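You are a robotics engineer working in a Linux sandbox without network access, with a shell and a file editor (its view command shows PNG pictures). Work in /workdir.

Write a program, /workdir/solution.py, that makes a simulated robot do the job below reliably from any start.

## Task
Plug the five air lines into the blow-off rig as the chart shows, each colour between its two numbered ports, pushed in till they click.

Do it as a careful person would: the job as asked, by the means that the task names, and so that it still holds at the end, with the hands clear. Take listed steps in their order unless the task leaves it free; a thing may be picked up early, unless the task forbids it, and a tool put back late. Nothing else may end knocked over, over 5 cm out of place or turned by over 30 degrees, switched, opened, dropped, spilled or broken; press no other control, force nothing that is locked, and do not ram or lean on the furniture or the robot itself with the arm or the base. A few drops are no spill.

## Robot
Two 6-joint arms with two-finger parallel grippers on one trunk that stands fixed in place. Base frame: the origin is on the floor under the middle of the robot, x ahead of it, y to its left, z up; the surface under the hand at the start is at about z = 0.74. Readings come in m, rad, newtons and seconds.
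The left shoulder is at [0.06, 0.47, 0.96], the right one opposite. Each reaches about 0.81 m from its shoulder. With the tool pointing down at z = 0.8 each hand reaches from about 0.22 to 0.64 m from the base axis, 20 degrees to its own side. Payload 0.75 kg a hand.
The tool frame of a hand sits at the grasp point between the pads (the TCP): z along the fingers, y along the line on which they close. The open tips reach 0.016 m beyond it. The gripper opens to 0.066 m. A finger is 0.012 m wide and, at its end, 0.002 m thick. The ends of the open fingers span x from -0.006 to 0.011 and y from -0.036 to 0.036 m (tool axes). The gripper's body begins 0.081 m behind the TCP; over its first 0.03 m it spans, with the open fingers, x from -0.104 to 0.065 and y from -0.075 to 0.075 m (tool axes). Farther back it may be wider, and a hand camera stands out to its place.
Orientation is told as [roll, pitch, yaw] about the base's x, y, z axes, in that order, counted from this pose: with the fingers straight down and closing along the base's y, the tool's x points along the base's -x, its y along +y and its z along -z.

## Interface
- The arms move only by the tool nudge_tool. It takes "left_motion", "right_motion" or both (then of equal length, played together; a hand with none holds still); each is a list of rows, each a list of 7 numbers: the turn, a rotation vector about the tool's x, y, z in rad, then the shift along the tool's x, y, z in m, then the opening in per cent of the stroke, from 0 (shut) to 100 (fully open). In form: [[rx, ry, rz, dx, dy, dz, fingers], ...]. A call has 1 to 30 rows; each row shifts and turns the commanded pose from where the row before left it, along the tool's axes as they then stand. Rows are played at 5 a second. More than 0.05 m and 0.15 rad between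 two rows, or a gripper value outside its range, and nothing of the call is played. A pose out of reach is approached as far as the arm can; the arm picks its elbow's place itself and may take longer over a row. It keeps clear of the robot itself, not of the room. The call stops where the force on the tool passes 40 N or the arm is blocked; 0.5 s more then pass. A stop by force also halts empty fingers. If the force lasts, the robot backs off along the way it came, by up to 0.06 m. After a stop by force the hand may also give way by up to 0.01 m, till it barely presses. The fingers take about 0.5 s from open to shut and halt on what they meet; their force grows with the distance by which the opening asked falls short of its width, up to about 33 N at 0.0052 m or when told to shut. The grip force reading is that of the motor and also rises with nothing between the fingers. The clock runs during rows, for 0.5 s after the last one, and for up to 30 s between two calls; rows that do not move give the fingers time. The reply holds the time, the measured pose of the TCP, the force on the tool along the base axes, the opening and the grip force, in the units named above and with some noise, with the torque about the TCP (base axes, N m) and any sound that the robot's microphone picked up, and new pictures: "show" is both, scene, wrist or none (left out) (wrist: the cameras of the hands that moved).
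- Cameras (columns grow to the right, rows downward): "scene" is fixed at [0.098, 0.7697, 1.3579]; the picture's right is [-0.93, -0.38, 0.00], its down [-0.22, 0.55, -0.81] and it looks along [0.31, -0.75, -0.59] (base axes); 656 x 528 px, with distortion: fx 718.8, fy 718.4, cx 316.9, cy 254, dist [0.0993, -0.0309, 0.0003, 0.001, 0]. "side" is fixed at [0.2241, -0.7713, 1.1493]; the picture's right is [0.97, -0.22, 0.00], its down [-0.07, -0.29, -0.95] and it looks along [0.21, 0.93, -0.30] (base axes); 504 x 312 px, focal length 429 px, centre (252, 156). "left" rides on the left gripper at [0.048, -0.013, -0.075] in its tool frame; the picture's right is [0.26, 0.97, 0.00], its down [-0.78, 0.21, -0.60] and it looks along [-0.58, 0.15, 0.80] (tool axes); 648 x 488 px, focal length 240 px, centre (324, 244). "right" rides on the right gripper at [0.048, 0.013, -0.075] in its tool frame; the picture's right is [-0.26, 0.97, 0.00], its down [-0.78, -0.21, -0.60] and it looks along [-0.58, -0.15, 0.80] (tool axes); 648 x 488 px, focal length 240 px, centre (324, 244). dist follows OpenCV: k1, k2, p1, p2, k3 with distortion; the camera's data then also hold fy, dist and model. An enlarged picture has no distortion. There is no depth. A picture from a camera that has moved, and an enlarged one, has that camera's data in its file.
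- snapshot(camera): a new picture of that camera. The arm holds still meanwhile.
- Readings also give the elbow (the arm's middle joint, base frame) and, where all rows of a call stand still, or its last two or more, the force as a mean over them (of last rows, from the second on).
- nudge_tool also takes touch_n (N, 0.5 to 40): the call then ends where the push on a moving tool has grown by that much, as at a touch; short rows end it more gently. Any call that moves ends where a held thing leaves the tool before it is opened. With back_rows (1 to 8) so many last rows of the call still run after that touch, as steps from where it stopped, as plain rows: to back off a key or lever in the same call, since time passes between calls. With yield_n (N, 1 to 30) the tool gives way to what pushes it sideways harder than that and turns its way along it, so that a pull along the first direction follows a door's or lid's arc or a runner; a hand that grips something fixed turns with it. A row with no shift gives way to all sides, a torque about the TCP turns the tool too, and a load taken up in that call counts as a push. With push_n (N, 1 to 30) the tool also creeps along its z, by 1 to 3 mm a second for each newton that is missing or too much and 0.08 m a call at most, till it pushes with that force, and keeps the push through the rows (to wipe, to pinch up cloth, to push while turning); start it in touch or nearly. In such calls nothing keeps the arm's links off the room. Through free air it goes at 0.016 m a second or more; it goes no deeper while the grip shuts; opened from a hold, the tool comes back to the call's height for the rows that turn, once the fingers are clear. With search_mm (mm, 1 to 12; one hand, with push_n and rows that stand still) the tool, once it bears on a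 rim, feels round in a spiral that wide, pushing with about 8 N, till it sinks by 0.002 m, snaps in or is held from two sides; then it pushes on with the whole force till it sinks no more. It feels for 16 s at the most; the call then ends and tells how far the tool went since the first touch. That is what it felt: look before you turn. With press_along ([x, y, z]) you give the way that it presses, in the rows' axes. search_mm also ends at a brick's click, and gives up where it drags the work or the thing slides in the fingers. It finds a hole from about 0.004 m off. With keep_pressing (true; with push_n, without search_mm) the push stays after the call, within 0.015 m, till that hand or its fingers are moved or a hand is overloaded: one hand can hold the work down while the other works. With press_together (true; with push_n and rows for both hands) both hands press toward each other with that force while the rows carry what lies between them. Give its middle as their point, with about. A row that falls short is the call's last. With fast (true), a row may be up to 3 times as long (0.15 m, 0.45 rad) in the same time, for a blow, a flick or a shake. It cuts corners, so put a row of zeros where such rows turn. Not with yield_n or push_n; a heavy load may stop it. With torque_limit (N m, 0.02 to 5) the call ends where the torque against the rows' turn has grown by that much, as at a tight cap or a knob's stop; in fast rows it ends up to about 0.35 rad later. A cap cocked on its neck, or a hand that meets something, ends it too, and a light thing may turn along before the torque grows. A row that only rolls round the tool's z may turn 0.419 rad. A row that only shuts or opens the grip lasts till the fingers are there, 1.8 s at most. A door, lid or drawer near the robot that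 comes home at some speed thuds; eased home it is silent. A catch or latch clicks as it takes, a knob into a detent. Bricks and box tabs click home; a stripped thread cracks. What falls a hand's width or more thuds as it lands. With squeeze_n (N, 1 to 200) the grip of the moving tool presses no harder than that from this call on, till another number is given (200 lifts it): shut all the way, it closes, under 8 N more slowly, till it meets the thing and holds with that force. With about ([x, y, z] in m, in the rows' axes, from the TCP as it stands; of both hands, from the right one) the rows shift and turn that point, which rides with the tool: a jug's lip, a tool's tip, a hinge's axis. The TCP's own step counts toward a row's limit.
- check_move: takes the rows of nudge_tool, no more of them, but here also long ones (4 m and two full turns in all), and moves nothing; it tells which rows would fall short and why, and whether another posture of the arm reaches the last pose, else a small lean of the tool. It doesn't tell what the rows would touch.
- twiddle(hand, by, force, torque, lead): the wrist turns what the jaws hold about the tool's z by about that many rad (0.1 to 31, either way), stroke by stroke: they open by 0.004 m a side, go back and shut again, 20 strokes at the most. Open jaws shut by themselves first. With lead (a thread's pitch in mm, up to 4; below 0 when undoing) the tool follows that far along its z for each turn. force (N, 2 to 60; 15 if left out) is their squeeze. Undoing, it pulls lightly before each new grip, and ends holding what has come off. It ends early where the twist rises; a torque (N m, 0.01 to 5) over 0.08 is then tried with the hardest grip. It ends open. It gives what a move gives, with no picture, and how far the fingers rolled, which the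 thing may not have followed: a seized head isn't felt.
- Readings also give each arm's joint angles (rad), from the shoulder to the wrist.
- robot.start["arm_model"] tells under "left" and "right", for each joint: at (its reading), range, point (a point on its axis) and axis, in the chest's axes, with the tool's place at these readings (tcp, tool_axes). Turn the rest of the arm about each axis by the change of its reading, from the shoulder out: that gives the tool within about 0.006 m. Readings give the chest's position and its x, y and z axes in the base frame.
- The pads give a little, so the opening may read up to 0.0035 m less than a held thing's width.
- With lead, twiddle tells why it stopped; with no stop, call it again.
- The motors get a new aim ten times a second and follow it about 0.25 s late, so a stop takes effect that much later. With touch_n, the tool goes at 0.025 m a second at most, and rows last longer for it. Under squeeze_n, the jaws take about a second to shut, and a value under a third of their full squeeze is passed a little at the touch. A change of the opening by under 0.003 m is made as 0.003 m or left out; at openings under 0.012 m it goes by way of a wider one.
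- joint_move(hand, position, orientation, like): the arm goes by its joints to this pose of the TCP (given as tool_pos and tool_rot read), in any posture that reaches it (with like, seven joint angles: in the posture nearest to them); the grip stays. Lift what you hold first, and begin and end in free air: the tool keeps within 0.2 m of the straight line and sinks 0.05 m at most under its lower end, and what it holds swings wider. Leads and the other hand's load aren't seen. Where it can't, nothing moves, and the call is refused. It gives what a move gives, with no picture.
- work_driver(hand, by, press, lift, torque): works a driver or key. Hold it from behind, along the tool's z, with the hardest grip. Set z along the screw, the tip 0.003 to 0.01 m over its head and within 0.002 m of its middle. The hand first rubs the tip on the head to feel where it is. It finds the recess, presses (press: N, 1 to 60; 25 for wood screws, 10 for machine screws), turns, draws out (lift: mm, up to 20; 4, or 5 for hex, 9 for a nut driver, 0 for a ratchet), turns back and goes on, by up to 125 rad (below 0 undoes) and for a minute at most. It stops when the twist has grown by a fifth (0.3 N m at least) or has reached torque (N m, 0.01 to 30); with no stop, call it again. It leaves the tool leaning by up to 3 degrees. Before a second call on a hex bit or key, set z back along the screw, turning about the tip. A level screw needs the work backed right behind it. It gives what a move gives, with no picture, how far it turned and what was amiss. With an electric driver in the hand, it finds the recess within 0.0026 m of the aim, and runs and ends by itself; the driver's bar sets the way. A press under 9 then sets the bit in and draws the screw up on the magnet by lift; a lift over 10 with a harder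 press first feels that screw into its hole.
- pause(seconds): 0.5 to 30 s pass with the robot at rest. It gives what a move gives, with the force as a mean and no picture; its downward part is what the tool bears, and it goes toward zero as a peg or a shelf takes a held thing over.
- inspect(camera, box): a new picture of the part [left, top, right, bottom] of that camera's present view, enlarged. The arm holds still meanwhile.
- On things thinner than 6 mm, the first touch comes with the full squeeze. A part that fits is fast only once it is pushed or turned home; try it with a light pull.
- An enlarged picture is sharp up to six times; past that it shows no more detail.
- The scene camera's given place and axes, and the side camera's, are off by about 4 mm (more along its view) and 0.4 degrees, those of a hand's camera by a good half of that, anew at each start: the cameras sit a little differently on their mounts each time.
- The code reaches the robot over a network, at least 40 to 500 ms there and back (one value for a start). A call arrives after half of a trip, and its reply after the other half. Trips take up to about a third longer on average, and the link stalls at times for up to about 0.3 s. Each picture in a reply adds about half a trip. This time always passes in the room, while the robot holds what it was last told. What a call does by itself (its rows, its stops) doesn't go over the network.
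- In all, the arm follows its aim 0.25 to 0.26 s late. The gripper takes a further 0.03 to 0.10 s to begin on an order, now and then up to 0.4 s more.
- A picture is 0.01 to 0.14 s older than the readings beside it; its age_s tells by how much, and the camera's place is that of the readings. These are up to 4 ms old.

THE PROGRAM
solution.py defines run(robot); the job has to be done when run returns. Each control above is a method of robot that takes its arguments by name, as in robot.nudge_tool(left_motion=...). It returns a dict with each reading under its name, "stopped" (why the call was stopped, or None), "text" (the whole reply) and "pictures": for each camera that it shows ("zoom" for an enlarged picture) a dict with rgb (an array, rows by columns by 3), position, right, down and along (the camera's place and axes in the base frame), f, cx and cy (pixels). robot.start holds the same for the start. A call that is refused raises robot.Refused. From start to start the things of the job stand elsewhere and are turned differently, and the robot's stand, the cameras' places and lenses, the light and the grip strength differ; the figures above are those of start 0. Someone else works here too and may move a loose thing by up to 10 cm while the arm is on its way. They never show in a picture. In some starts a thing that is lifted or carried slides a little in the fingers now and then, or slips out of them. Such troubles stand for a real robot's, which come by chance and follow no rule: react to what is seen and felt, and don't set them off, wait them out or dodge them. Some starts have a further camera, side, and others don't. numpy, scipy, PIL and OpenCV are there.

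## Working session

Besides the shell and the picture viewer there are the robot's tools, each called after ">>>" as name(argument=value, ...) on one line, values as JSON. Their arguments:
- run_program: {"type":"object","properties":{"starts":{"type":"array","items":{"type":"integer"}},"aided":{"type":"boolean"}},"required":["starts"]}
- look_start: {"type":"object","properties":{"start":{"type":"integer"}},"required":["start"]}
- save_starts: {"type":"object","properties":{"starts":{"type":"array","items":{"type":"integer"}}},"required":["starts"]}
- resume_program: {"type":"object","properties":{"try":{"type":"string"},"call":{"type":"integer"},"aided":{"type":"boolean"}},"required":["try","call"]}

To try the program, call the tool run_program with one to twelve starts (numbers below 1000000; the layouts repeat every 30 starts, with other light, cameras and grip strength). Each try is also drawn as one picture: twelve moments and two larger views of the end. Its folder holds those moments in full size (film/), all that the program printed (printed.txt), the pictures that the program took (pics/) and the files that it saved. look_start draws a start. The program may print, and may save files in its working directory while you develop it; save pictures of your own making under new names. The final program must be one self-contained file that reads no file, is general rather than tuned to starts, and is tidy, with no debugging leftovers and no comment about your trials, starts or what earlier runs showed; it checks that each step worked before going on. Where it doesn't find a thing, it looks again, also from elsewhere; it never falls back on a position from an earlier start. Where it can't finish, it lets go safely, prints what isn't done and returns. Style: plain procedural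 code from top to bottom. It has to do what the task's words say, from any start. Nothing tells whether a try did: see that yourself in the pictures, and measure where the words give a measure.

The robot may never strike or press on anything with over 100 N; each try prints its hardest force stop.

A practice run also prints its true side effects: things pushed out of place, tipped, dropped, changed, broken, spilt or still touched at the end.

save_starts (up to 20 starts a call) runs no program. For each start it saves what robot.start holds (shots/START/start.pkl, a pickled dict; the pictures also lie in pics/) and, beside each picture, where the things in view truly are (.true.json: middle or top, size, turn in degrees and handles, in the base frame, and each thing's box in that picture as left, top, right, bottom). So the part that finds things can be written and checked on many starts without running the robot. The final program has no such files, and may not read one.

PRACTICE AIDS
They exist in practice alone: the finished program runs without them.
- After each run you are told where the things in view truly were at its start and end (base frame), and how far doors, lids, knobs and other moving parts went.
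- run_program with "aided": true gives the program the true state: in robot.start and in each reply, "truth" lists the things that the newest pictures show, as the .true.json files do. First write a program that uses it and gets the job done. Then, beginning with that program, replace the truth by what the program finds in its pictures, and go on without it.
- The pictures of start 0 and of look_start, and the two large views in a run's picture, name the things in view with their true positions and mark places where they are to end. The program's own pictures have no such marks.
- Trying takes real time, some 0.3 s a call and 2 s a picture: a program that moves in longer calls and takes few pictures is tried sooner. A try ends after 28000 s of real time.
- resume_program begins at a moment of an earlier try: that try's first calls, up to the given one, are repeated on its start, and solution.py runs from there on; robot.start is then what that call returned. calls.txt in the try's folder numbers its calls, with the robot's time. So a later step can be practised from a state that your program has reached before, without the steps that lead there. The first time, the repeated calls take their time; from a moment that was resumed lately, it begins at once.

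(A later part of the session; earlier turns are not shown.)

```bash
cd /workdir && cat src/a_geom.py src/b_arm.py src/c_fit.py src/d_rig.py
```

```text
"""Plug the five air lines into the blow-off rig.

All places are in the rig's frame: the origin is on the line through the ports, x runs into the
ports, y to the left and z up. The arms' readings are off by millimetres and degrees, so each
hand camera keeps measuring where it truly is against the rig's face.
"""
import functools
import itertools

import cv2
import numpy as np
from scipy.spatial import cKDTree
from scipy.spatial.transform import Rotation

# The chart: which two ports each colour joins.
CHART = {"green": (2, 6), "blue": (1, 3), "yellow": (5, 9), "red": (4, 8), "black": (7, 10)}
COLOUR = {port: colour for colour, ports in CHART.items() for port in ports}
MATE = {port: sum(CHART[colour]) - port for port, colour in COLOUR.items()}

# The rig's face (m).
PORT_Y = dict(enumerate((0.272, 0.232, 0.172, 0.132, 0.092,
                         0.032, -0.008, -0.070, -0.128, -0.272), 1))
NAME_PLATES = ((1, 2, 0.0365), (3, 5, 0.0561), (6, 7, 0.0361), (8, 9, 0.047), (10, 10, 0.0181))
BENCH = -0.0393
BENCH_IN_BASE = 0.74

# The cells of the map of the bench before the rig (m).
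MAP_CELL = 0.002
MAP_X, MAP_Y = np.arange(-0.3, 0.02, MAP_CELL), np.arange(-0.46, 0.46, MAP_CELL)

# A plug, along its axis from the joint between the coloured and the brass hexagon (m).
PLUG_TIP, PLUG_FRONT, PLUG_BACK, PLUG_BOOT = 0.0258, 0.0116, -0.0155, -0.0225
PLUG_CORNER, PLUG_FLAT, NIPPLE = 0.00808, 0.007, 0.0029
# How deep the tip is when it meets the port's catch and once it has clicked, and where along a
# plug the fingers' heel goes (m).
CATCH_DEPTH, HOME_DEPTH, GRIP_AT = 0.008, 0.014, -0.0065
# The leans of the fingers with which a plug goes into a port, and how far askew they may take it
# (degrees).
TILTS, SKEWS = (15, 20, 25, 30), (0, -11, 11, -22, 22)

# The hand: the rear and front corners of a fingertip in the tool's frame (m), and the openings
# that just take a plug and just take its boot (per cent).
FINGER_HEEL, FINGER_TOE = np.array([0.008, 0.0, 0.016]), np.array([-0.003, 0.0, 0.016])
AJAR, ASTRIDE = 33, 14
JOINTS = [0, 1, 3, 4, 5, 6]
EASY_JOINTS = np.array([0.7, 0.6, 1.4, 0.0, 1.0, 0.7])
# How far a joint's aim leads it while it turns up or down (rad).
LEAD_UP = np.array([0.003, 0.007, 0.009, 0.004, 0.001, 0.004])
LEAD_DOWN = np.array([-0.003, -0.026, -0.005, -0.004, -0.005, -0.004])
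# The joints' stiffness (N m per rad).
STIFFNESS = np.array([150.0, 215.0, 470.0, 56.0, 130.0, 30.0])
FINGERS_DOWN = np.diag([-1.0, 1.0, -1.0])
X, Y, Z = np.eye(3)


class Trouble(Exception):
    """A step did not work."""


# ---------------------------------------------------------------- poses

def pose(position=(0, 0, 0), turn=np.eye(3)):
    matrix = np.eye(4)
    matrix[:3, :3], matrix[:3, 3] = turn, position
    return matrix


def euler(axes, angles):
    return Rotation.from_euler(axes, angles, degrees=True).as_matrix()


def inverse(a):
    return pose(-a[:3, :3].T @ a[:3, 3], a[:3, :3].T)


def placed(a, points):
    return np.asarray(points) @ a[:3, :3].T + a[:3, 3]


def shifted(a, shift):
    return pose(a[:3, 3] + shift, a[:3, :3])


def moved(a, change):
    """The pose after a shift and a turn about its own origin, both along the outer axes."""
    return pose(a[:3, 3] + change[:3], cv2.Rodrigues(np.array(change[3:], float))[0] @ a[:3, :3])


def change_to(a, b):
    return np.r_[b[:3, 3] - a[:3, 3], Rotation.from_matrix(b[:3, :3] @ a[:3, :3].T).as_rotvec()]


def hand_pose(position, tilt, yaw=0.0, roll=0.0):
    """Fingers leaning forward by tilt, rolled about the forward line, then turned (degrees)."""
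    return pose(position, euler("yxz", [-tilt, roll, yaw]) @ FINGERS_DOWN)


def unit(vectors):
    return vectors / (np.linalg.norm(vectors, axis=-1, keepdims=True) + 1e-12)


# ---------------------------------------------------------------- the arms

def read_pose(reply, hand):
    turn = Rotation.from_euler("xyz", reply[hand + "_tool_rot"]).as_matrix()
    return pose(reply[hand + "_tool_pos"], turn @ FINGERS_DOWN)


def camera_pose(picture):
    axes = np.array([picture["right"], picture["down"], picture["along"]]).T
    return pose(picture["position"], Rotation.from_matrix(axes).as_matrix())


def new_arm(start, hand):
    """All that is kept about one arm. Its errors are a shift of its base, five terms for each
    joint (see joint_terms) and the camera's seat."""
    model, chest = start["arm_model"][hand], np.array(start["chest position"])
    spread = np.r_[[0.008] * 3, 0.02, 0.015, 0.015, 0.035, 0.03, 0.035, [0.012] * 6,
                   [0.003] * 12, [0.001, 0.001, 0.001, 0.003, 0.003, 0.003],
                   [0.002] * 3, [0.005] * 3]
    at = np.array(model["at"])[JOINTS]
    return {"hand": hand, "side": 1 if hand == "left" else -1, "at": at,
            "range": np.array(model["range"])[JOINTS],
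            "points": np.array(model["point"])[JOINTS] + chest,
            "axes": unit(np.array(model["axis"])[JOINTS]),
            "tool": pose(model["tcp"] + chest,
                         Rotation.from_matrix(np.array(model["tool_axes"]).T).as_matrix()),
            "seat": inverse(read_pose(start, hand)) @ camera_pose(start["pictures"][hand]),
            "errors": np.zeros(len(spread)), "doubt": np.diag(spread ** 2), "play": spread[27:33],
            "base": np.eye(4), "joints": at, "aim": at, "measured_at": at,
            "lens": start["pictures"][hand], "grip": 100.0, "reply": start}


def forward(arm, joints):
    """The tool's pose in the base frame, and how it changes with each joint."""
    turns = Rotation.from_rotvec(arm["axes"] * (joints - arm["at"])[:, None]).as_matrix()
    link, points, axes = np.eye(4), [], []
    for turn, point, axis in zip(turns, arm["points"], arm["axes"]):
        points.append(placed(link, point))
        axes.append(link[:3, :3] @ axis)
        link = link @ pose(point - turn @ point, turn)
    tool = link @ arm["tool"]
    return tool, np.r_[np.cross(axes, tool[:3, 3] - np.array(points)).T, np.array(axes).T]


def backward(arm, tool, joints):
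    """The joints near the given ones that put the tool at a pose in the base frame, or None."""
    for _ in range(40):
        now, rates = forward(arm, joints)
        miss = change_to(now, tool)
        if np.abs(miss).max() < 2e-6:
            return joints
        step = np.linalg.solve(rates.T @ rates + 1e-6 * np.eye(6), rates.T @ miss)
        joints = np.clip(joints + step * min(1, 0.3 / np.abs(step).max()), *arm["range"].T)
    return None


def joint_terms(arm, joints):
    """Each joint's error is an offset, a slope, a ripple and the play in its gears."""
    angle = joints - arm["at"]
    return np.hstack([np.diag(term) for term in
                      (np.ones(6), angle, np.sin(3 * angle), np.cos(3 * angle), np.ones(6))])


def true_tool(arm, joints=None):
    joints = arm["joints"] if joints is None else joints
    tool = forward(arm, joints + joint_terms(arm, joints) @ arm["errors"][3:33])[0]
    return shifted(arm["base"] @ tool, arm["errors"][:3])


def true_seat(arm):
    return moved(arm["seat"], arm["errors"][33:])


def joints_for(arm, tool):
    """The readings at which the tool truly has this pose with the wrist bent the usual way, or None
    if it is out of reach."""
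    target = inverse(arm["base"]) @ shifted(tool, -arm["errors"][:3])
    true = backward(arm, target, EASY_JOINTS)
    if true is not None and true[4] < 0:
        half_turn = np.pi * np.sign(true[3])
        true = backward(arm, target, true + [0, 0, 0, -half_turn, -2 * true[4], half_turn])
    if true is None:
        return None
    joints = true - joint_terms(arm, true) @ arm["errors"][3:33]
    return true - joint_terms(arm, joints) @ arm["errors"][3:33]


def expected_camera(arm):
    """Where the hand camera should be, and how that depends on the arm's errors."""
    joints = arm["joints"]
    kept = np.exp(-np.abs(joints - arm["measured_at"]) / 0.2)
    fading = np.r_[np.ones(27), kept, np.ones(6)]
    arm["errors"] = arm["errors"] * fading
    arm["doubt"] = arm["doubt"] * np.outer(fading, fading)
    arm["doubt"][27:33, 27:33] += np.diag((1 - kept ** 2) * arm["play"] ** 2)
    arm["measured_at"] = joints
    tool = true_tool(arm)
    camera = tool @ true_seat(arm)
    rates = np.kron(np.eye(2), arm["base"][:3, :3]) @ forward(arm, joints)[1]
    rates[:3] += np.cross(rates[3:].T, camera[:3, 3] - tool[:3, 3]).T
    return camera, np.hstack([np.eye(6)[:, :3], rates @ joint_terms(arm, joints),
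                              np.kron(np.eye(2), tool[:3, :3])])


def learn(arm, rates, expected_doubt, change, doubt):
    """A Kalman step on the arm's errors, after a fit has changed a pose and narrowed its doubt."""
    gain = arm["doubt"] @ rates.T @ np.linalg.inv(expected_doubt)
    arm["errors"] = arm["errors"] + gain @ change
    arm["doubt"] = arm["doubt"] - gain @ (expected_doubt - doubt) @ gain.T


def take_readings(arm, reply, loaded=False):
    hand = arm["hand"]
    read = np.array(reply[hand + "_joint angles"])[JOINTS]
    fine = backward(arm, read_pose(reply, hand), read)
    arm["joints"] = read if fine is None or np.abs(fine - read).max() > 0.01 else fine
    arm["reply"] = reply
    if not loaded:
        arm["aim"] = np.clip(arm["aim"], arm["joints"] + LEAD_DOWN - 0.005,
                             arm["joints"] + LEAD_UP + 0.005)


def send(robot, arm, aims, grip=None, rest=1, loaded=False, **options):
    """Play aims (poses in the base frame), one row each. Tells whether all were played."""
    arm["grip"] = arm["grip"] if grip is None else float(np.clip(grip, 0, 100))
    last, rows = forward(arm, arm["aim"])[0], []
    for aim in aims:
        step = inverse(last) @ aim
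        turn = Rotation.from_matrix(step[:3, :3]).as_rotvec()
        rows.append([*np.round(turn, 5).tolist(), *step[:3, 3].tolist(), arm["grip"]])
        last = aim
        joints = backward(arm, aim, arm["aim"])
        arm["aim"] = arm["aim"] if joints is None else joints
    rows += [[0, 0, 0, 0, 0, 0, arm["grip"]]] * rest
    for first in range(0, len(rows), 30):
        reply = robot.nudge_tool(**{arm["hand"] + "_motion": rows[first:first + 30]}, **options)
        if reply["stopped"]:
            break
    take_readings(arm, reply, loaded)
    if reply["stopped"] and "now the measured one" in reply["stopped"]:
        arm["aim"] = arm["joints"]
    trace("send", arm, rows=len(rows), stopped=reply["stopped"])
    return not reply["stopped"]


def line_between(a, b, stride):
    change = change_to(a, b)
    count = max(np.linalg.norm(change[:3]) / stride, np.linalg.norm(change[3:]) / 0.1, 1)
    return [moved(a, change * part) for part in np.linspace(0, 1, int(np.ceil(count)) + 1)[1:]]


def leading(arm, joints, way):
    """The aim that leads the joints for a move of the tool (shift and turn, base frame)."""
    share = np.clip(0.5 + np.linalg.solve(forward(arm, joints)[1], way) / 0.02, 0, 1)
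    return joints + LEAD_DOWN + (LEAD_UP - LEAD_DOWN) * share


def straight(arm, direction):
    return np.r_[arm["base"][:3, :3].T @ direction * 0.02, 0, 0, 0]


def sweep(arm, a, b, stride):
    """Aims from one set of joints to another. The tool goes straight but turns as the joints would
    turn it, which keeps the wrist from straightening on the way."""
    coarse = [forward(arm, joints)[0] for joints in np.linspace(a, b, 9)]
    turn = 8 * max(np.linalg.norm(change_to(*pair)[3:]) for pair in zip(coarse, coarse[1:]))
    start, end = coarse[0][:3, 3], coarse[-1][:3, 3]
    count = int(max(np.linalg.norm(end - start) / stride, turn / 0.1, np.abs(b - a).max() / 0.15)) + 2
    return [pose(place, forward(arm, joints)[0][:3, :3]) for place, joints in
            zip(np.linspace(start, end, count)[1:], np.linspace(a, b, count)[1:])]


def toward(arm, joints, tool):
    """The readings at which the tool is at a pose, or as far on its way there as the arm reaches."""
    here = true_tool(arm, joints)
    for part in np.linspace(1, 0.1, 10):
        found = joints_for(arm, moved(here, part * change_to(here, tool)))
        if found is not None and found[4] > 0.12:
            return found
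    return joints


def travel(robot, arm, tools, grip=None, stride=0.025, onward=None):
    """Go through true poses in straight lines. The last aim leads the joints for the way that the
    hand goes next (onward) or else the way that it came."""
    stops = [arm["joints"]]
    for tool in tools:
        stops.append(toward(arm, stops[-1], tool))
    came = change_to(forward(arm, stops[-2])[0], forward(arm, stops[-1])[0])
    last = leading(arm, stops[-1], came if onward is None else straight(arm, onward))
    aims = [arm["aim"], *stops[1:-1], last]
    return send(robot, arm, [aim for pair in zip(aims, aims[1:]) for aim in sweep(arm, *pair, stride)], grip)


def slide(robot, arm, shift, stride=0.01, **options):
    """Shift the aim without turning it."""
    aim = forward(arm, arm["aim"])[0]
    end = shifted(aim, arm["base"][:3, :3].T @ shift)
    return send(robot, arm, line_between(aim, end, stride), **options)


def glide(robot, arm, point, goal, steps):
    """Bring a point of the tool to a goal in steps, each making up for what the last one missed."""
    start = placed(true_tool(arm), point)
    for part in np.linspace(0, 1, steps + 1)[1:]:
        target = start + (goal - start) * part
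        if not slide(robot, arm, target - placed(true_tool(arm), point)):
            return False
    return True


def set_grip(robot, arm, grip):
    send(robot, arm, [], grip, rest=3)
    return arm["reply"][arm["hand"] + "_grip_width"]


# ---------------------------------------------------------------- fitting edges to pictures

def project(picture, points):
    """Pixels of points given in the camera's frame."""
    flat = points[..., :2] / np.maximum(points[..., 2:], 1e-3)
    if "dist" in picture:
        radius = np.minimum((flat ** 2).sum(-1, keepdims=True), 1)
        flat = flat * (1 + picture["dist"][0] * radius + picture["dist"][1] * radius ** 2)
    return flat * [picture["f"], picture.get("fy", picture["f"])] + [picture["cx"], picture["cy"]]


def sample(image, pixels):
    """The image's values at the pixels; nan outside of it."""
    grid = pixels.reshape(-1, pixels.shape[-2], 2).astype(np.float32)
    parts = [cv2.remap(image, grid[first:first + 30000], None, cv2.INTER_LINEAR,
                       borderMode=cv2.BORDER_CONSTANT, borderValue=(np.nan,) * 4)
             for first in range(0, len(grid), 30000)]
    return np.concatenate(parts).reshape(*pixels.shape[:-1], -1)


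def channels(picture, blur=0.8):
    """Brightness, red less green, green less blue, and a mark on large dark parts (the hands)."""
    rgb = cv2.GaussianBlur(picture["rgb"].astype(np.float32), (0, 0), blur)
    size = int(picture["f"] / 240 * 4) * 2 + 1
    dark = (cv2.GaussianBlur(rgb.max(2), (0, 0), 1.5) < 58).astype(np.uint8)
    dark = cv2.morphologyEx(dark, cv2.MORPH_OPEN, np.ones((size + 4, size + 4), np.uint8))
    dark = cv2.dilate(dark, np.ones((size, size), np.uint8))
    return np.dstack([rgb.mean(2), rgb[..., 0] - rgb[..., 1], rgb[..., 1] - rgb[..., 2],
                      dark.astype(np.float32)])


def find_edges(image, pixels, normals, rises, reach):
    """How far along its normal each edge lies, and how plainly it shows (0 to 1). rises weighs
    the channels that grow along the normal; without it, any change of colour counts."""
    steps = np.arange(-reach - 1.5, reach + 1.6, 0.5)
    values = sample(image, pixels[:, None] + normals[:, None] * steps[:, None])
    inside = np.isfinite(values).all((1, 2))
    values = np.nan_to_num(values)
    slopes, steps = values[:, 4:, :3] - values[:, :-4, :3], steps[2:-2]
    if rises is None:
        slopes = np.linalg.norm(slopes, axis=2)
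    else:
        slopes = np.maximum((slopes * rises[:, None]).sum(2), 0) * (values[:, 2:-2, 3] < 0.5)
    peaks = (slopes[:, 1:-1] >= slopes[:, 2:]) & (slopes[:, 1:-1] >= slopes[:, :-2])
    merit = np.sqrt(slopes[:, 1:-1]) * peaks * np.exp(-(steps[1:-1] / reach) ** 2)
    best, each = merit.argmax(1) + 1, np.arange(len(pixels))
    before, top, after = (slopes[each, best + side] for side in (-1, 0, 1))
    fine = 0.25 * np.clip((after - before) / np.maximum(2 * top - before - after, 1e-3), -2, 2)
    plain = np.clip((top - 3.5) / 14, 0, 1) * peaks[each, best - 1] * inside
    return steps[best] + fine, plain, inside & (values[:, len(steps) // 2 + 2, 3] < 0.5)


def fit_pose(picture, image, edges, seen, first, expected, doubt, reaches):
    """Refine a pose till a model's edges lie on the picture's.

    edges(pose) gives the model's points, a direction across or along each edge, and the rises;
    seen(pose, points) puts them in the camera's frame. Gives the pose, the doubt that is left and
    how well each edge point agrees (0 to 1, nan where it is out of sight)."""
    now, prior = first, np.linalg.inv(doubt)
    for reach in reaches:
        points, along, across, rises = edges(now)
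        pixels = project(picture, seen(now, points))
        normals = unit(project(picture, seen(now, points + along * 1e-4)) - pixels) @ [[0, -1], [1, 0]]
        if rises is not None:
            inward = project(picture, seen(now, points + across * 1e-4)) - pixels
            normals *= np.sign((inward * normals).sum(1))[:, None]
        offsets, plain, clear = find_edges(image, pixels, normals, rises, reach)
        found, scale = pixels + normals * offsets[:, None], max(0.35 * reach, 0.6)
        rates = np.stack([((project(picture, seen(moved(now, step), points)) - pixels)
                           * normals).sum(1) / 1e-5 for step in np.eye(6) * 1e-5], 1)
        for _ in range(3):
            miss = ((found - project(picture, seen(now, points))) * normals).sum(1)
            weights = plain / (1 + (miss / scale) ** 2) ** 2 / scale ** 2
            sureness = rates.T @ (rates * weights[:, None]) + prior
            pull = rates.T @ (weights * miss) + prior @ change_to(now, expected)
            now = moved(now, np.linalg.solve(sureness, pull))
    agreement = plain * np.exp(-0.5 * (miss / scale) ** 2)
    if rises is not None:
        agreement = np.where(clear, agreement, np.nan)
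    return now, np.linalg.inv(sureness), agreement


def from_camera(camera, points):
    return placed(inverse(camera), points)


def spaced(a, b, count):
    return list(np.linspace(a, b, 2 * count + 1)[1::2])


def spread_of(*sizes):
    return np.diag(np.square(sizes))


# ---------------------------------------------------------------- the rig

def rig_edges():
    """Points on the edges of the rig's face: place, direction along the edge, direction across it
    and what rises that way."""
    brighter, warmer, rows = (1, 0, 0), (0, 1, 1), []

    def frame(middle, half, top, bottom, wide, high):
        corners = [np.array([0, middle + y, z]) for y, z in
                   ((half, top), (-half, top), (-half, bottom), (half, bottom))]
        for index, (inward, count) in enumerate(((-Z, wide), (Y, high), (Z, wide), (-Y, high))):
            for point in spaced(corners[index], corners[(index + 1) % 4], count):
                rows.append((point, np.cross(inward, X), inward, brighter))

    for y in PORT_Y.values():
        for count, radius, sense in ((16, 0.008, -1), (8, 0.0043, 1)):
            for angle in (np.arange(count) + 0.5) * 2 * np.pi / count:
                out = np.array([0, np.cos(angle), np.sin(angle)])
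                rows.append(([0.0004, y, 0] + out * radius, np.cross(out, X), out * sense, warmer))
        frame(y, 0.01115, 0.033, 0.0147, 4, 4)
    for first, last, half in NAME_PLATES:
        frame((PORT_Y[first] + PORT_Y[last]) / 2, half, -0.01775, -0.02835, int(half / 0.0036), 2)
    for point in spaced([0.0017, 0.29, BENCH], [0.0017, -0.29, BENCH], 60):
        rows.append((point, Y, -Z, warmer))
    return [np.array(column, float) for column in zip(*rows)]


RIG_EDGES = rig_edges()


def contrast(picture, image, pairs, rises):
    """For each trial, how many pairs of points (camera frame) straddle an edge as they should."""
    values = sample(image, project(picture, pairs).reshape(len(pairs), -1, 2))
    values = values.reshape(len(pairs), -1, 2, 4)
    rise = ((values[:, :, 0, :3] - values[:, :, 1, :3]) * rises).sum(2)
    return np.nansum(np.clip(rise / 30, -1, 1) * (values[..., 3].sum(2) < 0.1), 1)


def straddling(step):
    points, _, across, rises = (column[::step] for column in RIG_EDGES)
    return np.stack([points + across * 0.002, points - across * 0.002], 1), rises


def search_rig(pictures):
    """The rig's pose in the base frame, roughly, from pictures of the fixed cameras."""
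    pairs, rises = straddling(3)
    for middle, half in ((PORT_Y[4], 0.06), ((PORT_Y[6] + PORT_Y[7]) / 2, 0.04)):
        for side in (1, -1):
            for x in np.linspace(0.01, 0.055, 6):
                edge = np.array([x, middle + side * half, 0.038])
                pairs = np.r_[pairs, [[edge + side * 0.012 * Y, edge - side * 0.012 * Y]]]
                rises = np.r_[rises, [[0, 1, 1]]]
    images = [channels(picture, 1.2) for picture in pictures]
    grid = np.mgrid[0.44:0.68:0.004, -0.2:0.2:0.004, 0:1].reshape(3, -1).T
    grid[:, 2] = BENCH_IN_BASE - BENCH
    trials = []
    for yaw in np.arange(-7.5, 7.6, 1.5):
        points = (pairs @ euler("z", yaw).T)[None] + grid[:, None, None]
        scores = sum(contrast(picture, image, from_camera(camera_pose(picture), points), rises)
                     for picture, image in zip(pictures, images))
        trials.append((scores.max(), yaw, scores.argmax()))
    score, yaw, index = max(trials)
    return pose(grid[index], euler("z", yaw)), score


def search_turn(picture, camera):
    """The turn of a hand camera, within some degrees, that best puts the rig where it is seen."""
    pairs, rises = straddling(2)
    pairs = from_camera(camera, pairs)
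    turns = np.radians(np.mgrid[-7:7.1:0.6, -7:7.1:0.6, -6:6.1:1.5].reshape(3, -1).T)
    turns = Rotation.from_rotvec(turns).as_matrix()
    scores = contrast(picture, channels(picture, 1.5), pairs[None] @ turns[:, None], rises)
    return camera @ pose(turn=turns[scores.argmax()])


def locate_camera(arm, picture, search=False):
    """The camera's true pose from the rig in its picture, which also teaches the arm's errors.
    Also tells whether the rig was seen."""
    expected, rates = expected_camera(arm)
    doubt = rates @ arm["doubt"] @ rates.T + spread_of(*[0.0004] * 3, *[0.0012] * 3)
    zoom = picture["f"] / 240
    reaches = np.array([8, 6, 4, 3, 2, 2] if search else [5, 3.5, 2.5, 2]) * zoom ** 0.6
    first = search_turn(picture, expected) if search else expected
    camera, left, agreement = fit_pose(picture, channels(picture), lambda _: RIG_EDGES, from_camera,
                                       first, expected, doubt, reaches)
    count, change = np.nansum(agreement), change_to(expected, camera)
    share, surprise = count / max(np.isfinite(agreement).sum(), 1), change @ np.linalg.solve(doubt, change)
    trace("rig", arm, picture, camera=camera, count=count, share=share, surprise=surprise, change=change)
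    if count < (80 if search else 15) or share < 0.25 or surprise > 60:
        return expected, False
    learn(arm, rates, doubt, change, left + spread_of(*[0.0001] * 3, *[0.0005] * 3))
    return camera, True


def locate_fingers(arm, picture):
    """Learn how the camera sits on the hand from the outline of the open fingertips."""
    rows = []
    for side, corners in ((-arm["side"], ((5.0, 43.8), (8.0, 34.8), (-2.7, 33.4), (-12.0, 36.8))),
                          (arm["side"], ((5.4, 43.9), (7.7, 34.1), (-1.4, 33.2), (-9.7, 38.8)))):
        corners = np.array([(x, side * y, 16) for x, y in corners]) / 1000
        for a, b in zip(corners, corners[1:]):
            for point in spaced(a, b, 8)[1:-1]:
                out = unit(np.cross(b - a, Z))
                rows.append((point, b - a, out * np.sign(out @ (point - corners.mean(0))), (1, 0, 0)))
    outline = [np.array(column, float) for column in zip(*rows)]
    image = channels(picture)
    image[..., 0], image[..., 3] = 60 * np.log(image[..., 0] + 10), 0
    expected, rates = true_seat(arm), np.eye(39)[33:]
    doubt = rates @ arm["doubt"] @ rates.T + spread_of(*[0.0004] * 3, *[0.001] * 3)
    seat, left, agreement = fit_pose(picture, image, lambda _: outline, from_camera,
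                                     expected, expected, doubt, (12, 9, 6, 4, 3, 2))
    trace("fingers", arm, picture, change=change_to(expected, seat), share=np.nanmean(agreement))
    if np.nanmean(agreement) < 0.5:
        return False
    learn(arm, rates, doubt, change_to(expected, seat), left)
    return True
```

```bash
cd /workdir && cat src/e_plug.py src/f_find.py src/g_reach.py
```

```text
# ---------------------------------------------------------------- one plug

def behind_hexagon(points, eye):
    """Which points of a plug its own body hides from the eye (all in the plug's frame)."""
    angles = np.radians(np.arange(30, 360, 60))
    faces = np.r_[np.c_[0 * angles, np.cos(angles), np.sin(angles)], [X, -X]]
    limits = np.r_[[PLUG_FLAT] * 6, PLUG_FRONT, -PLUG_BACK] - 0.0002
    rates = (eye - points) @ faces.T
    parts = (limits - points @ faces.T) / np.where(np.abs(rates) < 1e-9, 1e-9, rates)
    return np.where(rates < 0, parts, 0).max(1) < np.where(rates > 0, parts, 1).min(1)


def plug_edges(eye):
    """Points on the edges of a plug that show from the eye, and the direction of each edge."""
    points, along = [], []

    def edge(a, b, count):
        points.extend(np.linspace(0.85 * a + 0.15 * b, 0.15 * a + 0.85 * b, count))
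        along.extend([unit(b - a)] * count)

    def corner(x, index):
        angle = index * np.pi / 3
        return np.array([x, PLUG_CORNER * np.cos(angle), PLUG_CORNER * np.sin(angle)])

    facing = [unit(corner(0, k) + corner(0, k + 1)) @ eye > 0.011 for k in range(6)]
    for k in range(6):
        if facing[k] or facing[k - 1]:
            edge(corner(0, k), corner(PLUG_FRONT, k), 5)
            edge(corner(0, k), corner(PLUG_BACK, k), 6)
        if facing[k]:
            edge(corner(0, k), corner(0, k + 1), 4)
            edge(corner(PLUG_FRONT, k), corner(PLUG_FRONT, k + 1), 4)
        if facing[k] != (eye[0] < PLUG_BOOT):
            edge(corner(PLUG_BACK, k), corner(PLUG_BACK, k + 1), 4)
    up = unit(eye * [0, 1, 1])
    side = np.cross(X, up)
    for sense in (side, -side):
        edge(X * PLUG_FRONT + sense * NIPPLE, X * (PLUG_TIP - 0.003) + sense * NIPPLE, 9)
        edge(X * PLUG_BACK + sense * 0.0041, X * PLUG_BOOT + sense * 0.0031, 3)
    for angle in np.linspace(-0.9, 0.9, 5):
        points.append(X * PLUG_TIP + (up * np.cos(angle) + side * np.sin(angle)) * 0.002)
        along.append(side * np.cos(angle) - up * np.sin(angle))
    points, along = np.array(points), np.array(along)
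    shown = ~behind_hexagon(points, eye)
    return points[shown], along[shown], None, None


def fit_plug(picture, image, camera, guess, doubt):
    """Refine a plug's pose. Gives the pose and how well it agrees (0 to 1)."""
    scale = picture["f"] / np.linalg.norm(guess[:3, 3] - camera[:3, 3]) / 1000
    reaches = np.maximum(np.array([2.5, 2, 1.5, 1, 0.7, 0.5, 0.4]) * scale, 1.5)
    plug, _, agreement = fit_pose(
        picture, image, lambda now: plug_edges(from_camera(now, camera[:3, 3])),
        lambda now, points: placed(inverse(camera) @ now, points),
        guess, guess, doubt, reaches[:np.sum(reaches > 1.5) + 2])
    return plug, agreement.mean()


def close_look(robot, arm, points, least=150):
    """An enlarged picture from the hand camera of the part that holds these points."""
    lens = arm["lens"]
    pixels = project(lens, from_camera(true_tool(arm) @ true_seat(arm), points))
    height, width = lens["rgb"].shape[:2]
    low, high = pixels.min(0), pixels.max(0)
    size = np.array([width, height]) * min(max(*((high - low) / [width, height]), least / width), 1)
    corner = np.clip((low + high - size) / 2, 0, [width, height] - size)
    box = np.round(np.r_[corner, corner + size]).astype(int).tolist()
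    return robot.inspect(camera=arm["hand"], box=box)["pictures"]["zoom"]



# ---------------------------------------------------------------- finding the loose plugs

def ramp(values, low, high):
    return np.clip((values - low) / (high - low), 0, 1)


def finger_mask(picture, seat):
    """Where the open fingers hide the view."""
    mask = np.zeros(picture["rgb"].shape[:2], np.uint8)
    for side in (1, -1):
        corners = [(x, side * y, z) for z, xs, ys in ((0.016, (-0.006, 0.009), (0.032, 0.037)),
                                                      (-0.045, (-0.032, 0.022), (0.035, 0.09)))
                   for x in xs for y in ys]
        pixels = project(picture, from_camera(seat, corners))
        cv2.fillConvexPoly(mask, cv2.convexHull(np.clip(pixels, -9000, 9000).astype(np.int32)), 1)
    return mask > 0


def tones(picture):
    """Red over green, green over blue and the brightness, all as logarithms."""
    blur = 0.6 * np.sqrt(picture["f"] / 240)
    rgb = np.log(cv2.GaussianBlur(picture["rgb"].astype(np.float32), (0, 0), blur) + 6)
    return np.dstack([rgb[..., 0] - rgb[..., 1], rgb[..., 1] - rgb[..., 2], rgb.max(2)])


def wide_paints(arm, picture, camera):
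    """The paints in a whole picture, nan behind the open fingers. Notes the bench's tones."""
    seen = tones(picture)
    seen[finger_mask(picture, true_seat(arm))] = np.nan
    bench = on_bench(picture, camera, seen, BENCH)[MAP_X < -0.02][:, np.abs(MAP_Y) < 0.31]
    arm["bench"] = np.nanmedian(bench, (0, 1))
    return paints(seen - arm["bench"])


def paints(against_bench):
    """For each pixel, how plainly it shows each line's colour and, last, the brass."""
    red, warm, light = np.moveaxis(against_bench, 2, 0)
    colours = {"green": ramp(-red, 0.15, 0.4) * ramp(warm, -0.35, -0.15),
               "blue": ramp(-warm, 0.4, 0.7) * ramp(-red, 0.25, 0.45),
               "yellow": ramp(warm, 0.12, 0.32) * ramp(red, -0.3, -0.15) * ramp(-red, -0.4, -0.25),
               "red": ramp(red, 0.2, 0.45),
               "black": ramp(-light, 0.25, 0.55) * ramp(-warm, 0.03, 0.15) * ramp(red, -0.45, -0.3)
               * ramp(-red, -0.2, -0.05)}
    colours["black"] *= 1 - cv2.dilate(np.nan_to_num(colours["blue"]), np.ones((3, 3)))
    glint = ramp(light, 0.25, 0.45) * ramp(warm, -0.3, -0.15) * (1 - colours["red"]) * (1 - colours["green"])
    brass = np.maximum(colours["yellow"], glint)
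    return np.dstack([colours[colour] for colour in CHART] + [brass]).astype(np.float32)


def on_bench(picture, camera, image, height):
    """An image as seen from above, at the map's cells."""
    cells = np.dstack(np.meshgrid(MAP_X, MAP_Y, [height], indexing="ij"))
    points = from_camera(camera, cells)
    pixels = np.where(points[..., 2:] > 0.02, project(picture, points), -9)
    return np.dstack([sample(np.ascontiguousarray(layer), pixels) for layer in np.moveaxis(image, 2, 0)])


def painted_cells(picture, camera, shades):
    """For each line's colour, the cells of the map that show it."""
    painted = on_bench(picture, camera, shades, BENCH + 0.004) > 0.6
    cells = np.dstack(np.meshgrid(MAP_X, MAP_Y, indexing="ij"))
    return {colour: cells[painted[..., index]] for index, colour in enumerate(CHART)}


def stencil(yaw, *boxes):
    """A filter that sums up weighed means over boxes (from, to, least and most aside, weight) laid
    out along a plug."""
    cells = np.dstack(np.mgrid[-22:23, -22:23]) * MAP_CELL @ euler("z", yaw)[:2, :2]
    along, aside, total = cells[..., 0], np.abs(cells[..., 1]), 0
    for start, end, inner, outer, weight in boxes:
        inside = np.minimum(np.minimum(along - start, end - along),
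                            np.minimum(aside - inner, outer - aside))
        inside = ramp(inside, -MAP_CELL / 2, MAP_CELL / 2)
        total = total + weight * inside / inside.sum()
    return total.astype(np.float32)


def plug_guesses(layers, colour):
    """The places on a map that look most like a plug of this colour."""
    own, brass = (np.nan_to_num(layers[..., index]) for index in (list(CHART).index(colour), -1))
    yaws, scores = np.arange(-180, 180, 10), []
    for yaw in yaws:
        body = cv2.filter2D(own, -1, stencil(yaw, (-0.014, -0.002, -1, 0.005, 1),
                                             (-0.014, 0.0, 0.012, 0.016, -0.6)))
        front = cv2.filter2D(brass, -1, stencil(yaw, (0.002, 0.010, -1, 0.005, 1),
                                                (0.017, 0.024, 0.007, 0.011, -0.5)))
        ends = cv2.filter2D(own, -1, stencil(yaw, (-0.04, -0.018, -1, 0.003, 1)))
        ends += cv2.filter2D(brass, -1, stencil(yaw, (0.012, 0.022, -1, 0.002, 1),
                                                (0.03, 0.042, -1, 0.004, -1)))
        scores.append(np.sqrt(np.maximum(body, 0) * np.maximum(front, 0)) * (0.7 + 0.2 * ends)
                      * (MAP_X + max(np.cos(np.radians(yaw)) * 0.02, 0.003) < 0.003)[:, None])
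    best, turn = np.max(scores, 0), np.argmax(scores, 0)
    peaks = (best == cv2.dilate(best.astype(np.float32), np.ones((7, 7)))) & (best > 0.4)
    return [lying(MAP_X[i], MAP_Y[j], yaws[turn[i, j]])
            for i, j in sorted(np.argwhere(peaks), key=lambda cell: -best[tuple(cell)])[:8]]


def likeness(picture, shades, camera, plugs, colour):
    """How well the colours in a picture fit a plug at each of these poses (1 at best)."""
    up = unit(from_camera(plugs[len(plugs) // 2], camera[:3, 3]) * [0, 1, 1])
    side, views, own = np.cross(X, up), inverse(camera) @ plugs, list(CHART).index(colour)

    def mean(layer, start, end, radius, angles):
        points = np.array([X * x + radius * (up * np.cos(angle) + side * np.sin(angle))
                           for x in np.linspace(start, end, 5) for angle in np.radians(angles)])
        pixels = project(picture, points @ views[:, :3, :3].swapaxes(1, 2) + views[:, None, :3, 3])
        return np.nan_to_num(sample(np.ascontiguousarray(shades[..., layer]), pixels)).mean((1, 2))

    top, flanks = (-55, -25, 0, 25, 55), (-90, 90)
    hexagons = np.sqrt(mean(own, -0.015, -0.0007, PLUG_FLAT, top) * mean(-1, 0.0007, 0.011, PLUG_FLAT, top))
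    ends = mean(-1, 0.014, 0.0235, 0.002, (-30, 30)) + mean(own, -0.032, -0.018, 0.0015, (-30, 30))
    beside = (mean(own, -0.015, 0, 0.0105, flanks) + mean(-1, 0, 0.0116, 0.0105, flanks)
              + mean(-1, 0.018, 0.026, 0.0055, flanks) + mean(own, -0.032, -0.023, 0.006, flanks)
              + mean(-1, 0.03, 0.038, 0.001, flanks))
    return hexagons * (0.6 + 0.2 * ends) - 0.15 * beside


def best_fit(picture, image, shades, camera, guesses, colour, doubt):
    """The score and the pose of the guess that settles best on the edges and colours."""
    fits = []
    for guess in guesses:
        plug, edges = fit_plug(picture, image, camera, guess, doubt)
        fits.append((edges * likeness(picture, shades, camera, plug[None], colour)[0], plug))
        if fits[-1][0] > 0.55:
            break
    return max(fits, key=lambda fit: fit[0])


def spread_out(guess, *ranges):
    """Poses around a guess, over ranges of shifts along and across it, pitches and yaws."""
    steps = np.mgrid[ranges].reshape(4, -1).T
    trials = np.tile(np.eye(4), (len(steps), 1, 1))
    trials[:, :2, 3], trials[:, :3, :3] = steps[:, :2], euler("yz", steps[:, 2:])
    return guess @ trials


def rolled(guesses):
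    return [guess @ pose(turn=euler("x", roll)) for guess in guesses for roll in (0, 20, -20)]


def fit_lying(picture, image, shades, camera, guess, colour):
    """Settle a guess first by the colours and then by the edges: flat on the bench or, where that
    fits badly, rolled and propped up by the hoses. Gives its score and pose."""
    trials = spread_out(guess, *np.s_[-0.012:0.0121:0.002, -0.008:0.0081:0.002, 0:1, -24:25:6])
    scores = likeness(picture, shades, camera, trials, colour)
    guess = trials[scores.argmax()]
    if scores.max() < 0.3:
        return 0, guess
    flat = best_fit(picture, image, shades, camera, [guess @ pose(X * slip) for slip in (0, 0.0025, -0.0025)],
                    colour, spread_of(0.004, 0.004, 0.0015, 0.06, 0.06, 0.12))
    if flat[0] > 0.45 or scores.max() < 0.4:
        return flat
    sight, guesses = (camera - guess)[:3, 3], [guess]
    for height in (0.005, 0.014, 0.025):
        trials = spread_out(shifted(guess, sight / sight[2] * height),
                            *np.s_[-0.004:0.0041:0.002, -0.002:0.0021:0.002, -36:13:12, -16:17:8])
        guesses.append(trials[likeness(picture, shades, camera, trials, colour).argmax()])
    score, plug = best_fit(picture, image, shades, camera, rolled(guesses), colour,
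                           spread_of(0.005, 0.005, 0.005, 0.12, 0.12, 0.12))
    return (score - 0.07, plug) if score - 0.07 > flat[0] and plug[2, 3] > BENCH + 0.003 else flat


def fit_held(arm, picture, held, colour):
    """How a plug sits between the fingers, in which it may have slid, swung or rolled from the
    given pose. Gives the score and the pose."""
    image, shades, seat = channels(picture), paints(tones(picture) - arm["bench"]), true_seat(arm)
    steps = np.mgrid[-0.012:0.0121:0.0015, -0.006:0.0091:0.0015, -30:31:6].reshape(3, -1).T
    trials = np.tile(held, (len(steps), 1, 1))
    trials[:, [0, 2], 3] += steps[:, :2]
    trials[:, :3, :3] = euler("y", steps[:, 2:]) @ held[:3, :3]
    scores = likeness(picture, shades, seat, trials, colour)
    scores -= 0.02 * np.linalg.norm(steps / [0.01, 0.01, 20], axis=1)
    stayed, slid = (best_fit(picture, image, shades, seat, rolled(guesses), colour,
                             spread_of(0.004, 0.001, 0.004, 0.1, 0.15, 0.1))
                    for guesses in ([held], trials[np.argsort(-scores)[:9:3]]))
    return max(stayed, (slid[0] - 0.07, slid[1]), key=lambda fit: fit[0])


def fit_in_port(arm, picture, camera, port):
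    """The score of a plug of the right colour in a port, and how deep it is."""
    image, shades = channels(picture), paints(tones(picture) - arm["bench"])
    trials = np.array([pose([0, PORT_Y[port], 0], euler("y", -droop)) @ pose(X * (depth - PLUG_TIP))
                       for depth in np.arange(0.002, 0.0151, 0.001) for droop in (0, 2, 4)])
    scores = likeness(picture, shades, camera, trials, COLOUR[port])
    guesses = rolled([in_port(port), *trials[np.argsort(-scores)[:9:3]]])
    score, plug = best_fit(picture, image, shades, camera, guesses, COLOUR[port],
                           spread_of(0.003, 0.0005, 0.0005, 0.15, 0.02, 0.02))
    return score, placed(plug, X * PLUG_TIP)[0]


def body_line(plug, start=-0.014, end=0.011):
    return placed(plug, np.outer(np.linspace(start, end, 8), X))[:, :2]


def nearest(points, others):
    return np.linalg.norm(points[:, None] - others, axis=2).min(initial=1)


def distinct(plugs):
    """The best of all findings that take up the same room."""
    kept = []
    for plug in sorted(plugs, key=lambda plug: -plug["score"]):
        if all(nearest(body_line(plug["pose"]), body_line(other["pose"])) > 0.009 for other in kept):
            kept.append(plug)
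    return kept


def find_plugs(picture, camera, shades, colours, near=None):
    """The loose plugs of these colours in a picture, or only those near a place."""
    image, layers, found = channels(picture), on_bench(picture, camera, shades, BENCH + 0.01), []
    for colour in colours:
        for guess in plug_guesses(layers, colour):
            if near is not None and np.linalg.norm((guess - near)[:2, 3]) > 0.06:
                continue
            for turn in (0, 180) if colour == "yellow" else (0,):
                score, plug = fit_lying(picture, image, shades, camera, guess @ pose(turn=euler("z", turn)), colour)
                if score > 0.15 and body_line(plug, PLUG_BOOT, PLUG_TIP)[:, 0].max() < 0.007:
                    found.append({"colour": colour, "pose": plug, "score": score})
    return distinct(found)


# ---------------------------------------------------------------- what each arm can reach

def heading(plug):
    return np.degrees(np.arctan2(plug[1, 0], plug[0, 0]))


def lying(x, y, yaw):
    return pose([x, y, BENCH + PLUG_FLAT], euler("z", yaw))


def in_port(port, depth=HOME_DEPTH, roll=0.0):
    return pose([depth - PLUG_TIP, PORT_Y[port], 0], euler("x", roll))


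def grasp_pose(plug, tilt, skew=0.0, at=GRIP_AT):
    """The tool's pose with the fingertips on both sides of a plug: on the bench, unless the plug is
    propped up. With skew, the shutting fingers turn the plug by so many degrees."""
    pitch = np.degrees(np.arcsin(plug[2, 0]))
    follow = np.clip(pitch - np.clip(pitch, -5, 5), -10, max(45 - tilt, 0))
    tool = hand_pose([0, 0, 0], tilt + follow, heading(plug) + skew)
    heel = placed(plug, X * at)
    heel[2] = max(heel[2] - 0.0095, BENCH + 0.0003)
    return shifted(tool, heel - placed(tool, FINGER_HEEL))


def usual_hold(tilt):
    """A plug's pose in the hand that has taken it with this tilt."""
    return inverse(grasp_pose(lying(0, 0, 0), tilt)) @ lying(0, 0, 0)


def pushing_hold(tilt):
    """A plug's pose against the hand whose fingers stand astride its boot, behind its hexagon."""
    tool = hand_pose([0, 0, 0], tilt)
    return inverse(shifted(tool, [PLUG_BACK, 0, -0.00015 * tilt] - placed(tool, FINGER_TOE)))


def carrying_pose(held, plug):
    """The tool's pose that gives a held plug this place and axis; the plug's roll is the hand's."""
    axis = held[:3, 0]
    across = unit(Y - axis * axis[1])
    return plug @ inverse(pose(held[:3, 3], np.array([axis, across, np.cross(axis, across)]).T))


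def hand_outline():
    """Points on the edges of the hand with the fingers ajar, in the tool's frame."""
    edges = (((-0.003, 0.012, 0.016), (-0.029, 0.011, -0.047)),
             ((-0.003, 0.013, 0.016), (-0.029, 0.038, -0.047)),
             ((0.008, 0.013, 0.016), (0.028, 0.038, -0.047)),
             ((-0.022, 0.075, -0.078), (0.022, 0.075, -0.078)),
             ((-0.035, 0.075, -0.098), (-0.102, 0.02, -0.103)),
             ((0.045, 0.035, -0.076), (0.066, 0.035, -0.097)))
    half = np.concatenate([np.linspace(a, b, 12) for a, b in edges])
    return np.r_[half, half * [1, -1, 1]]


HAND_OUTLINE = hand_outline()


def room(tool, done):
    """How far the hand is from the rig, its gauge and the plugs in their ports."""
    x, y, z = placed(tool, HAND_OUTLINE).T
    gaps = [np.maximum(-x, z - 0.055), np.max([0.008 - x, 0.22 - y, z - 0.09], 0)]
    gaps += [np.linalg.norm([np.minimum(x + 0.027, 0), y - PORT_Y[port], z], axis=0) - PLUG_CORNER
             for port in done]
    return np.min(gaps)


def strain(arm, tool):
    """How awkward a pose is: near the shoulder's stop, or with the elbow or the wrist straight."""
    joints = joints_for(arm, tool)
    if joints is None or joints[1] > arm["range"][1, 1] - 0.035 or joints[4] < 0.2:
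        return np.inf
    return 3 * max(1.2 - joints[2], 0) + 4 * max(0.5 - joints[4], 0)


def grasp_strain(arm, tool, done):
    gap = room(tool, done)
    return np.inf if gap < 0.002 else 0.3 * strain(arm, tool) + 100 * max(0.007 - gap, 0)


def best_roll(arm, held, port):
    """The strain and the hand's roll with which an arm best puts a held plug into a port."""
    options = []
    for roll in -arm["side"] * np.array([0, 12, 22, 32]):
        tool = carrying_pose(held, in_port(port, CATCH_DEPTH, roll))
        options.append((strain(arm, tool) + (roll / 55) ** 2 if room(tool, ()) > 0.002 else np.inf, roll))
    return min(options)


def port_strains(arm):
    """For each tilt and port, the strain of plugging in."""
    return {(tilt, port): best_roll(arm, usual_hold(tilt), port)[0] + (tilt / 20 - 1.1) ** 2
            for tilt in TILTS for port in PORT_Y}


def direct_way(arms, plug, port, done):
    """The best way for one hand to take a plug straight to a port."""
    best = {"cost": np.inf}
    for skew, arm, tilt in itertools.product(SKEWS, arms, TILTS):
        cost = arm["strains"][tilt, port] + abs(skew) / 35
        if cost < best["cost"]:
            cost += grasp_strain(arm, grasp_pose(plug, tilt, skew), done)
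        if cost < best["cost"]:
            best = {"cost": cost, "kind": "plug", "port": port, "arm": arm, "tilt": tilt, "skew": skew}
    return best


# ---------------------------------------------------------------- what to do next

def hose_from(port, other_y, finished):
    """Where the hose from a port will lie, with the line's other end at other_y."""
    parts = np.linspace(0, 1, 24)
    depth = 0.185 - 0.15 * abs(other_y - PORT_Y[port]) if finished else 0.19
    bend = np.interp(parts, (0, 0.1, 0.35, 0.65, 0.9, 1), (0, 0.01, 0.1, 0.25, 0.365, 0.5))
    return np.c_[-0.036 - depth * parts, PORT_Y[port] + (other_y - PORT_Y[port]) * bend]


def covered(plug, hose):
    return ramp(-nearest(body_line(plug, -0.018, 0.022), hose), -0.03, -0.01)


def shut_in(plug, port):
    """How much a plug in this port would keep the fingers from a lying plug (0 to 1)."""
    grip = placed(plug, X * GRIP_AT)
    return ramp(grip[0], -0.065, -0.05) * ramp(-abs(grip[1] - PORT_Y[port]), -0.05, -0.035)


def share_out(plugs, done):
    """Which loose plug goes to which port: of a line's two, the left one to the left port."""
    shares = {}
    for colour, ports in CHART.items():
        ports = [port for port in ports if port not in done]
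        poses = [plug["pose"] for plug in plugs if plug["colour"] == colour][:len(ports)]
        if len(poses) < len(ports) and poses:
            ports = [min(ports, key=lambda port: abs(PORT_Y[port] - poses[0][1, 3]))]
        shares.update(zip(ports, sorted(poses, key=lambda plug: -placed(plug, -0.03 * X)[1])))
    return shares


def order_costs(shares, done):
    """For each port, the trouble still to come if it is filled next and the rest in the best order.
    Hoses should not come to lie over loose plugs, and a line's first move should spread its ends,
    or else it shoves the other end about."""
    def other_y(port):
        return shares[MATE[port]][1, 3] if MATE[port] in shares else PORT_Y[MATE[port]]

    harm = {(port, filled, finished): 3 * shut_in(plug, filled) + (filled != MATE[port]) * covered(
        plug, hose_from(filled, PORT_Y[MATE[filled]] if finished else other_y(filled), finished))
        for port, plug in shares.items() for filled in shares for finished in (False, True)}
    shove = {port: 1.5 * ramp((plug[1, 3] - PORT_Y[port]) * np.sign(MATE[port] - port), -0.02, 0.02)
             for port, plug in shares.items()}

    @functools.lru_cache(None)
    def costs(filled):
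        ready = filled | done
        return {port: sum(harm[port, other, MATE[other] in ready] + 0.02 * (MATE[other] not in ready)
                          for other in filled) + (MATE[port] not in ready) * shove[port]
                + min(costs(filled | {port}).values(), default=0)
                for port in shares if port not in filled}

    return costs(frozenset())


def obstacles(shares, port, clutter, more=()):
    """A search tree over all that lies on the bench besides this port's line."""
    things = [body_line(other, -0.03, PLUG_TIP) for key, other in shares.items() if key != port]
    things += [cells for colour, cells in clutter.items() if colour != COLOUR[port]]
    return cKDTree(np.concatenate([*things, *more, [[1, 1]]]))


def way_to_lay(arms, shares, port, done, clutter, coming=None):
    """The best way to lay a plug on a free spot from which one hand takes it to its port, also once
    the port called coming is filled. The springy hose decides which way it will point there."""
    plug, filled = shares[port], done | {coming} - {None}
    hoses = [hose_from(coming, PORT_Y[MATE[coming]], MATE[coming] in done)] if coming else []
    things = obstacles(shares, port, clutter, hoses)
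    anchor, bend = shares.get(MATE[port], in_port(MATE[port]))[:2, 3], placed(plug, -0.14 * X)
    spots = []
    for x, y in np.mgrid[-0.15:-0.06:0.02, -0.32:0.33:0.016].reshape(2, -1).T:
        spot = lying(x, y, 0.5 * np.degrees(np.arctan2(y - bend[1], max(x - bend[0], 0.05))))
        gap = things.query(body_line(spot, -0.02, 0.022))[0].min()
        closing = (y - plug[1, 3]) * np.sign(port - MATE[port])
        way = np.linalg.norm((spot - plug)[:2, 3])
        if np.linalg.norm(anchor - [x, y]) < 0.33 and way > 0.03:
            spots.append((50 * max(0.03 - gap, 0) + 3 * way + 8 * max(closing, 0), spot))
    grasps = [(grasp_strain(arm, grasp_pose(plug, tilt, skew), done) + abs(skew) / 35
               + (tilt / 20 - 1) ** 2, arm, tilt, skew)
              for arm in arms for tilt in (10, 20, 30, 40) for skew in SKEWS]
    grasps = sorted((grasp for grasp in grasps if np.isfinite(grasp[0])), key=lambda grasp: grasp[0])
    best = {"cost": np.inf}
    for cost, spot in sorted(spots, key=lambda spot: spot[0]):
        if not grasps or cost + grasps[0][0] > best["cost"]:
            break
        near = [arm for arm in arms if arm["side"] * (spot - arm["base"])[1, 3] > -0.12]
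        cost += direct_way(near, shifted(spot, 0.01 * X), port, filled)["cost"]
        for first, arm, tilt, skew in grasps:
            if cost + first < best["cost"] and any(arm is other for other in near):
                total = cost + first + grasp_strain(arm, grasp_pose(spot, tilt), done)
                if total < best["cost"]:
                    best = {"cost": total, "kind": "lay", "port": port, "arm": arm, "tilt": tilt,
                            "skew": skew, "spot": spot}
    return best


def follow_hose(plug, cells):
    """Poses along the hose behind a plug, each pointing toward the plug."""
    point, way, poses = placed(plug, X * PLUG_BACK)[:2], -unit(plug[:2, 0]), []
    for index in range(10):
        offsets = cells - point
        ahead = (np.abs(np.linalg.norm(offsets, axis=1) - 0.011) < 0.005) & (unit(offsets) @ way > 0.8)
        seen = index > 0 and ahead.sum() >= 3
        way = unit(offsets[ahead].mean(0)) if seen else way
        point = point + 0.009 * way
        if seen:
            poses.append(lying(*point, np.degrees(np.arctan2(-way[1], -way[0]))))
    return poses


def way_to_tug(arms, shares, port, done, clutter, tries):
    """The best way to pull a plug into the open by its hose; each try takes it at another place."""
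    plug, things, best = shares[port], obstacles(shares, port, clutter), {"cost": np.inf}
    for hose in follow_hose(plug, clutter[COLOUR[port]]):
        behind_plug = np.linalg.norm((hose - plug)[:2, 3])
        first = (20 * abs(behind_plug - (0.04, 0.07, 0.055)[tries % 3])
                 + 80 * max(0.02 - things.query(hose[:2, 3])[0], 0))
        spot = lying(np.clip(hose[0, 3] - 0.06, -0.17, -0.09 - behind_plug), hose[1, 3], 0.3 * heading(hose))
        for arm, tilt, skew in itertools.product(arms, (10, 25, 40), (0, -30, 30)):
            cost = first + abs(skew) / 35 + abs(tilt - 20) / 50
            if cost < best["cost"]:
                cost += grasp_strain(arm, grasp_pose(hose, tilt, skew, 0.005), done)
            if cost < best["cost"] and np.isfinite(strain(arm, grasp_pose(spot, tilt))):
                best = {"cost": cost, "kind": "tug", "port": port, "arm": arm, "tilt": tilt,
                        "skew": skew, "hose": hose, "spot": spot}
    return best


def way_for(arms, shares, port, done, clutter, tries):
    """The best next move for one plug. tries counts its moves so far that did not end in the port."""
    way = direct_way(arms, shares[port], port, done)
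    easiest = min(arm["strains"][tilt, port] for arm in arms for tilt in TILTS)
    if way["cost"] > easiest + 1 + 0.5 * tries:
        other = way_to_lay(arms, shares, port, done, clutter)
        way = other if other["cost"] + 0.3 + 0.5 * tries < way["cost"] else way
    if way["cost"] > easiest + 5 or tries % 3 == 2 and tries > 2:
        other = way_to_tug(arms, shares, port, done, clutter, tries)
        way = other if np.isfinite(other["cost"]) else way
    return way


def next_move(arms, shares, done, clutter, tries):
    """The move to make next, or None if no plug can be taken."""
    costs = order_costs(shares, done)
    for port in sorted(shares, key=lambda port: costs[port] + 0.5 * max(tries[port] - 2, 0)):
        way = way_for(arms, shares, port, done, clutter, tries[port])
        if not np.isfinite(way["cost"]):
            continue
        for other, plug in shares.items():
            if way["kind"] == "plug" and other != port and shut_in(plug, port) > 0.4 and tries[other] < 2:
                clearing = way_to_lay(arms, shares, other, done, clutter, port)
                if np.isfinite(clearing["cost"]):
                    return clearing
        return way
    return None
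```

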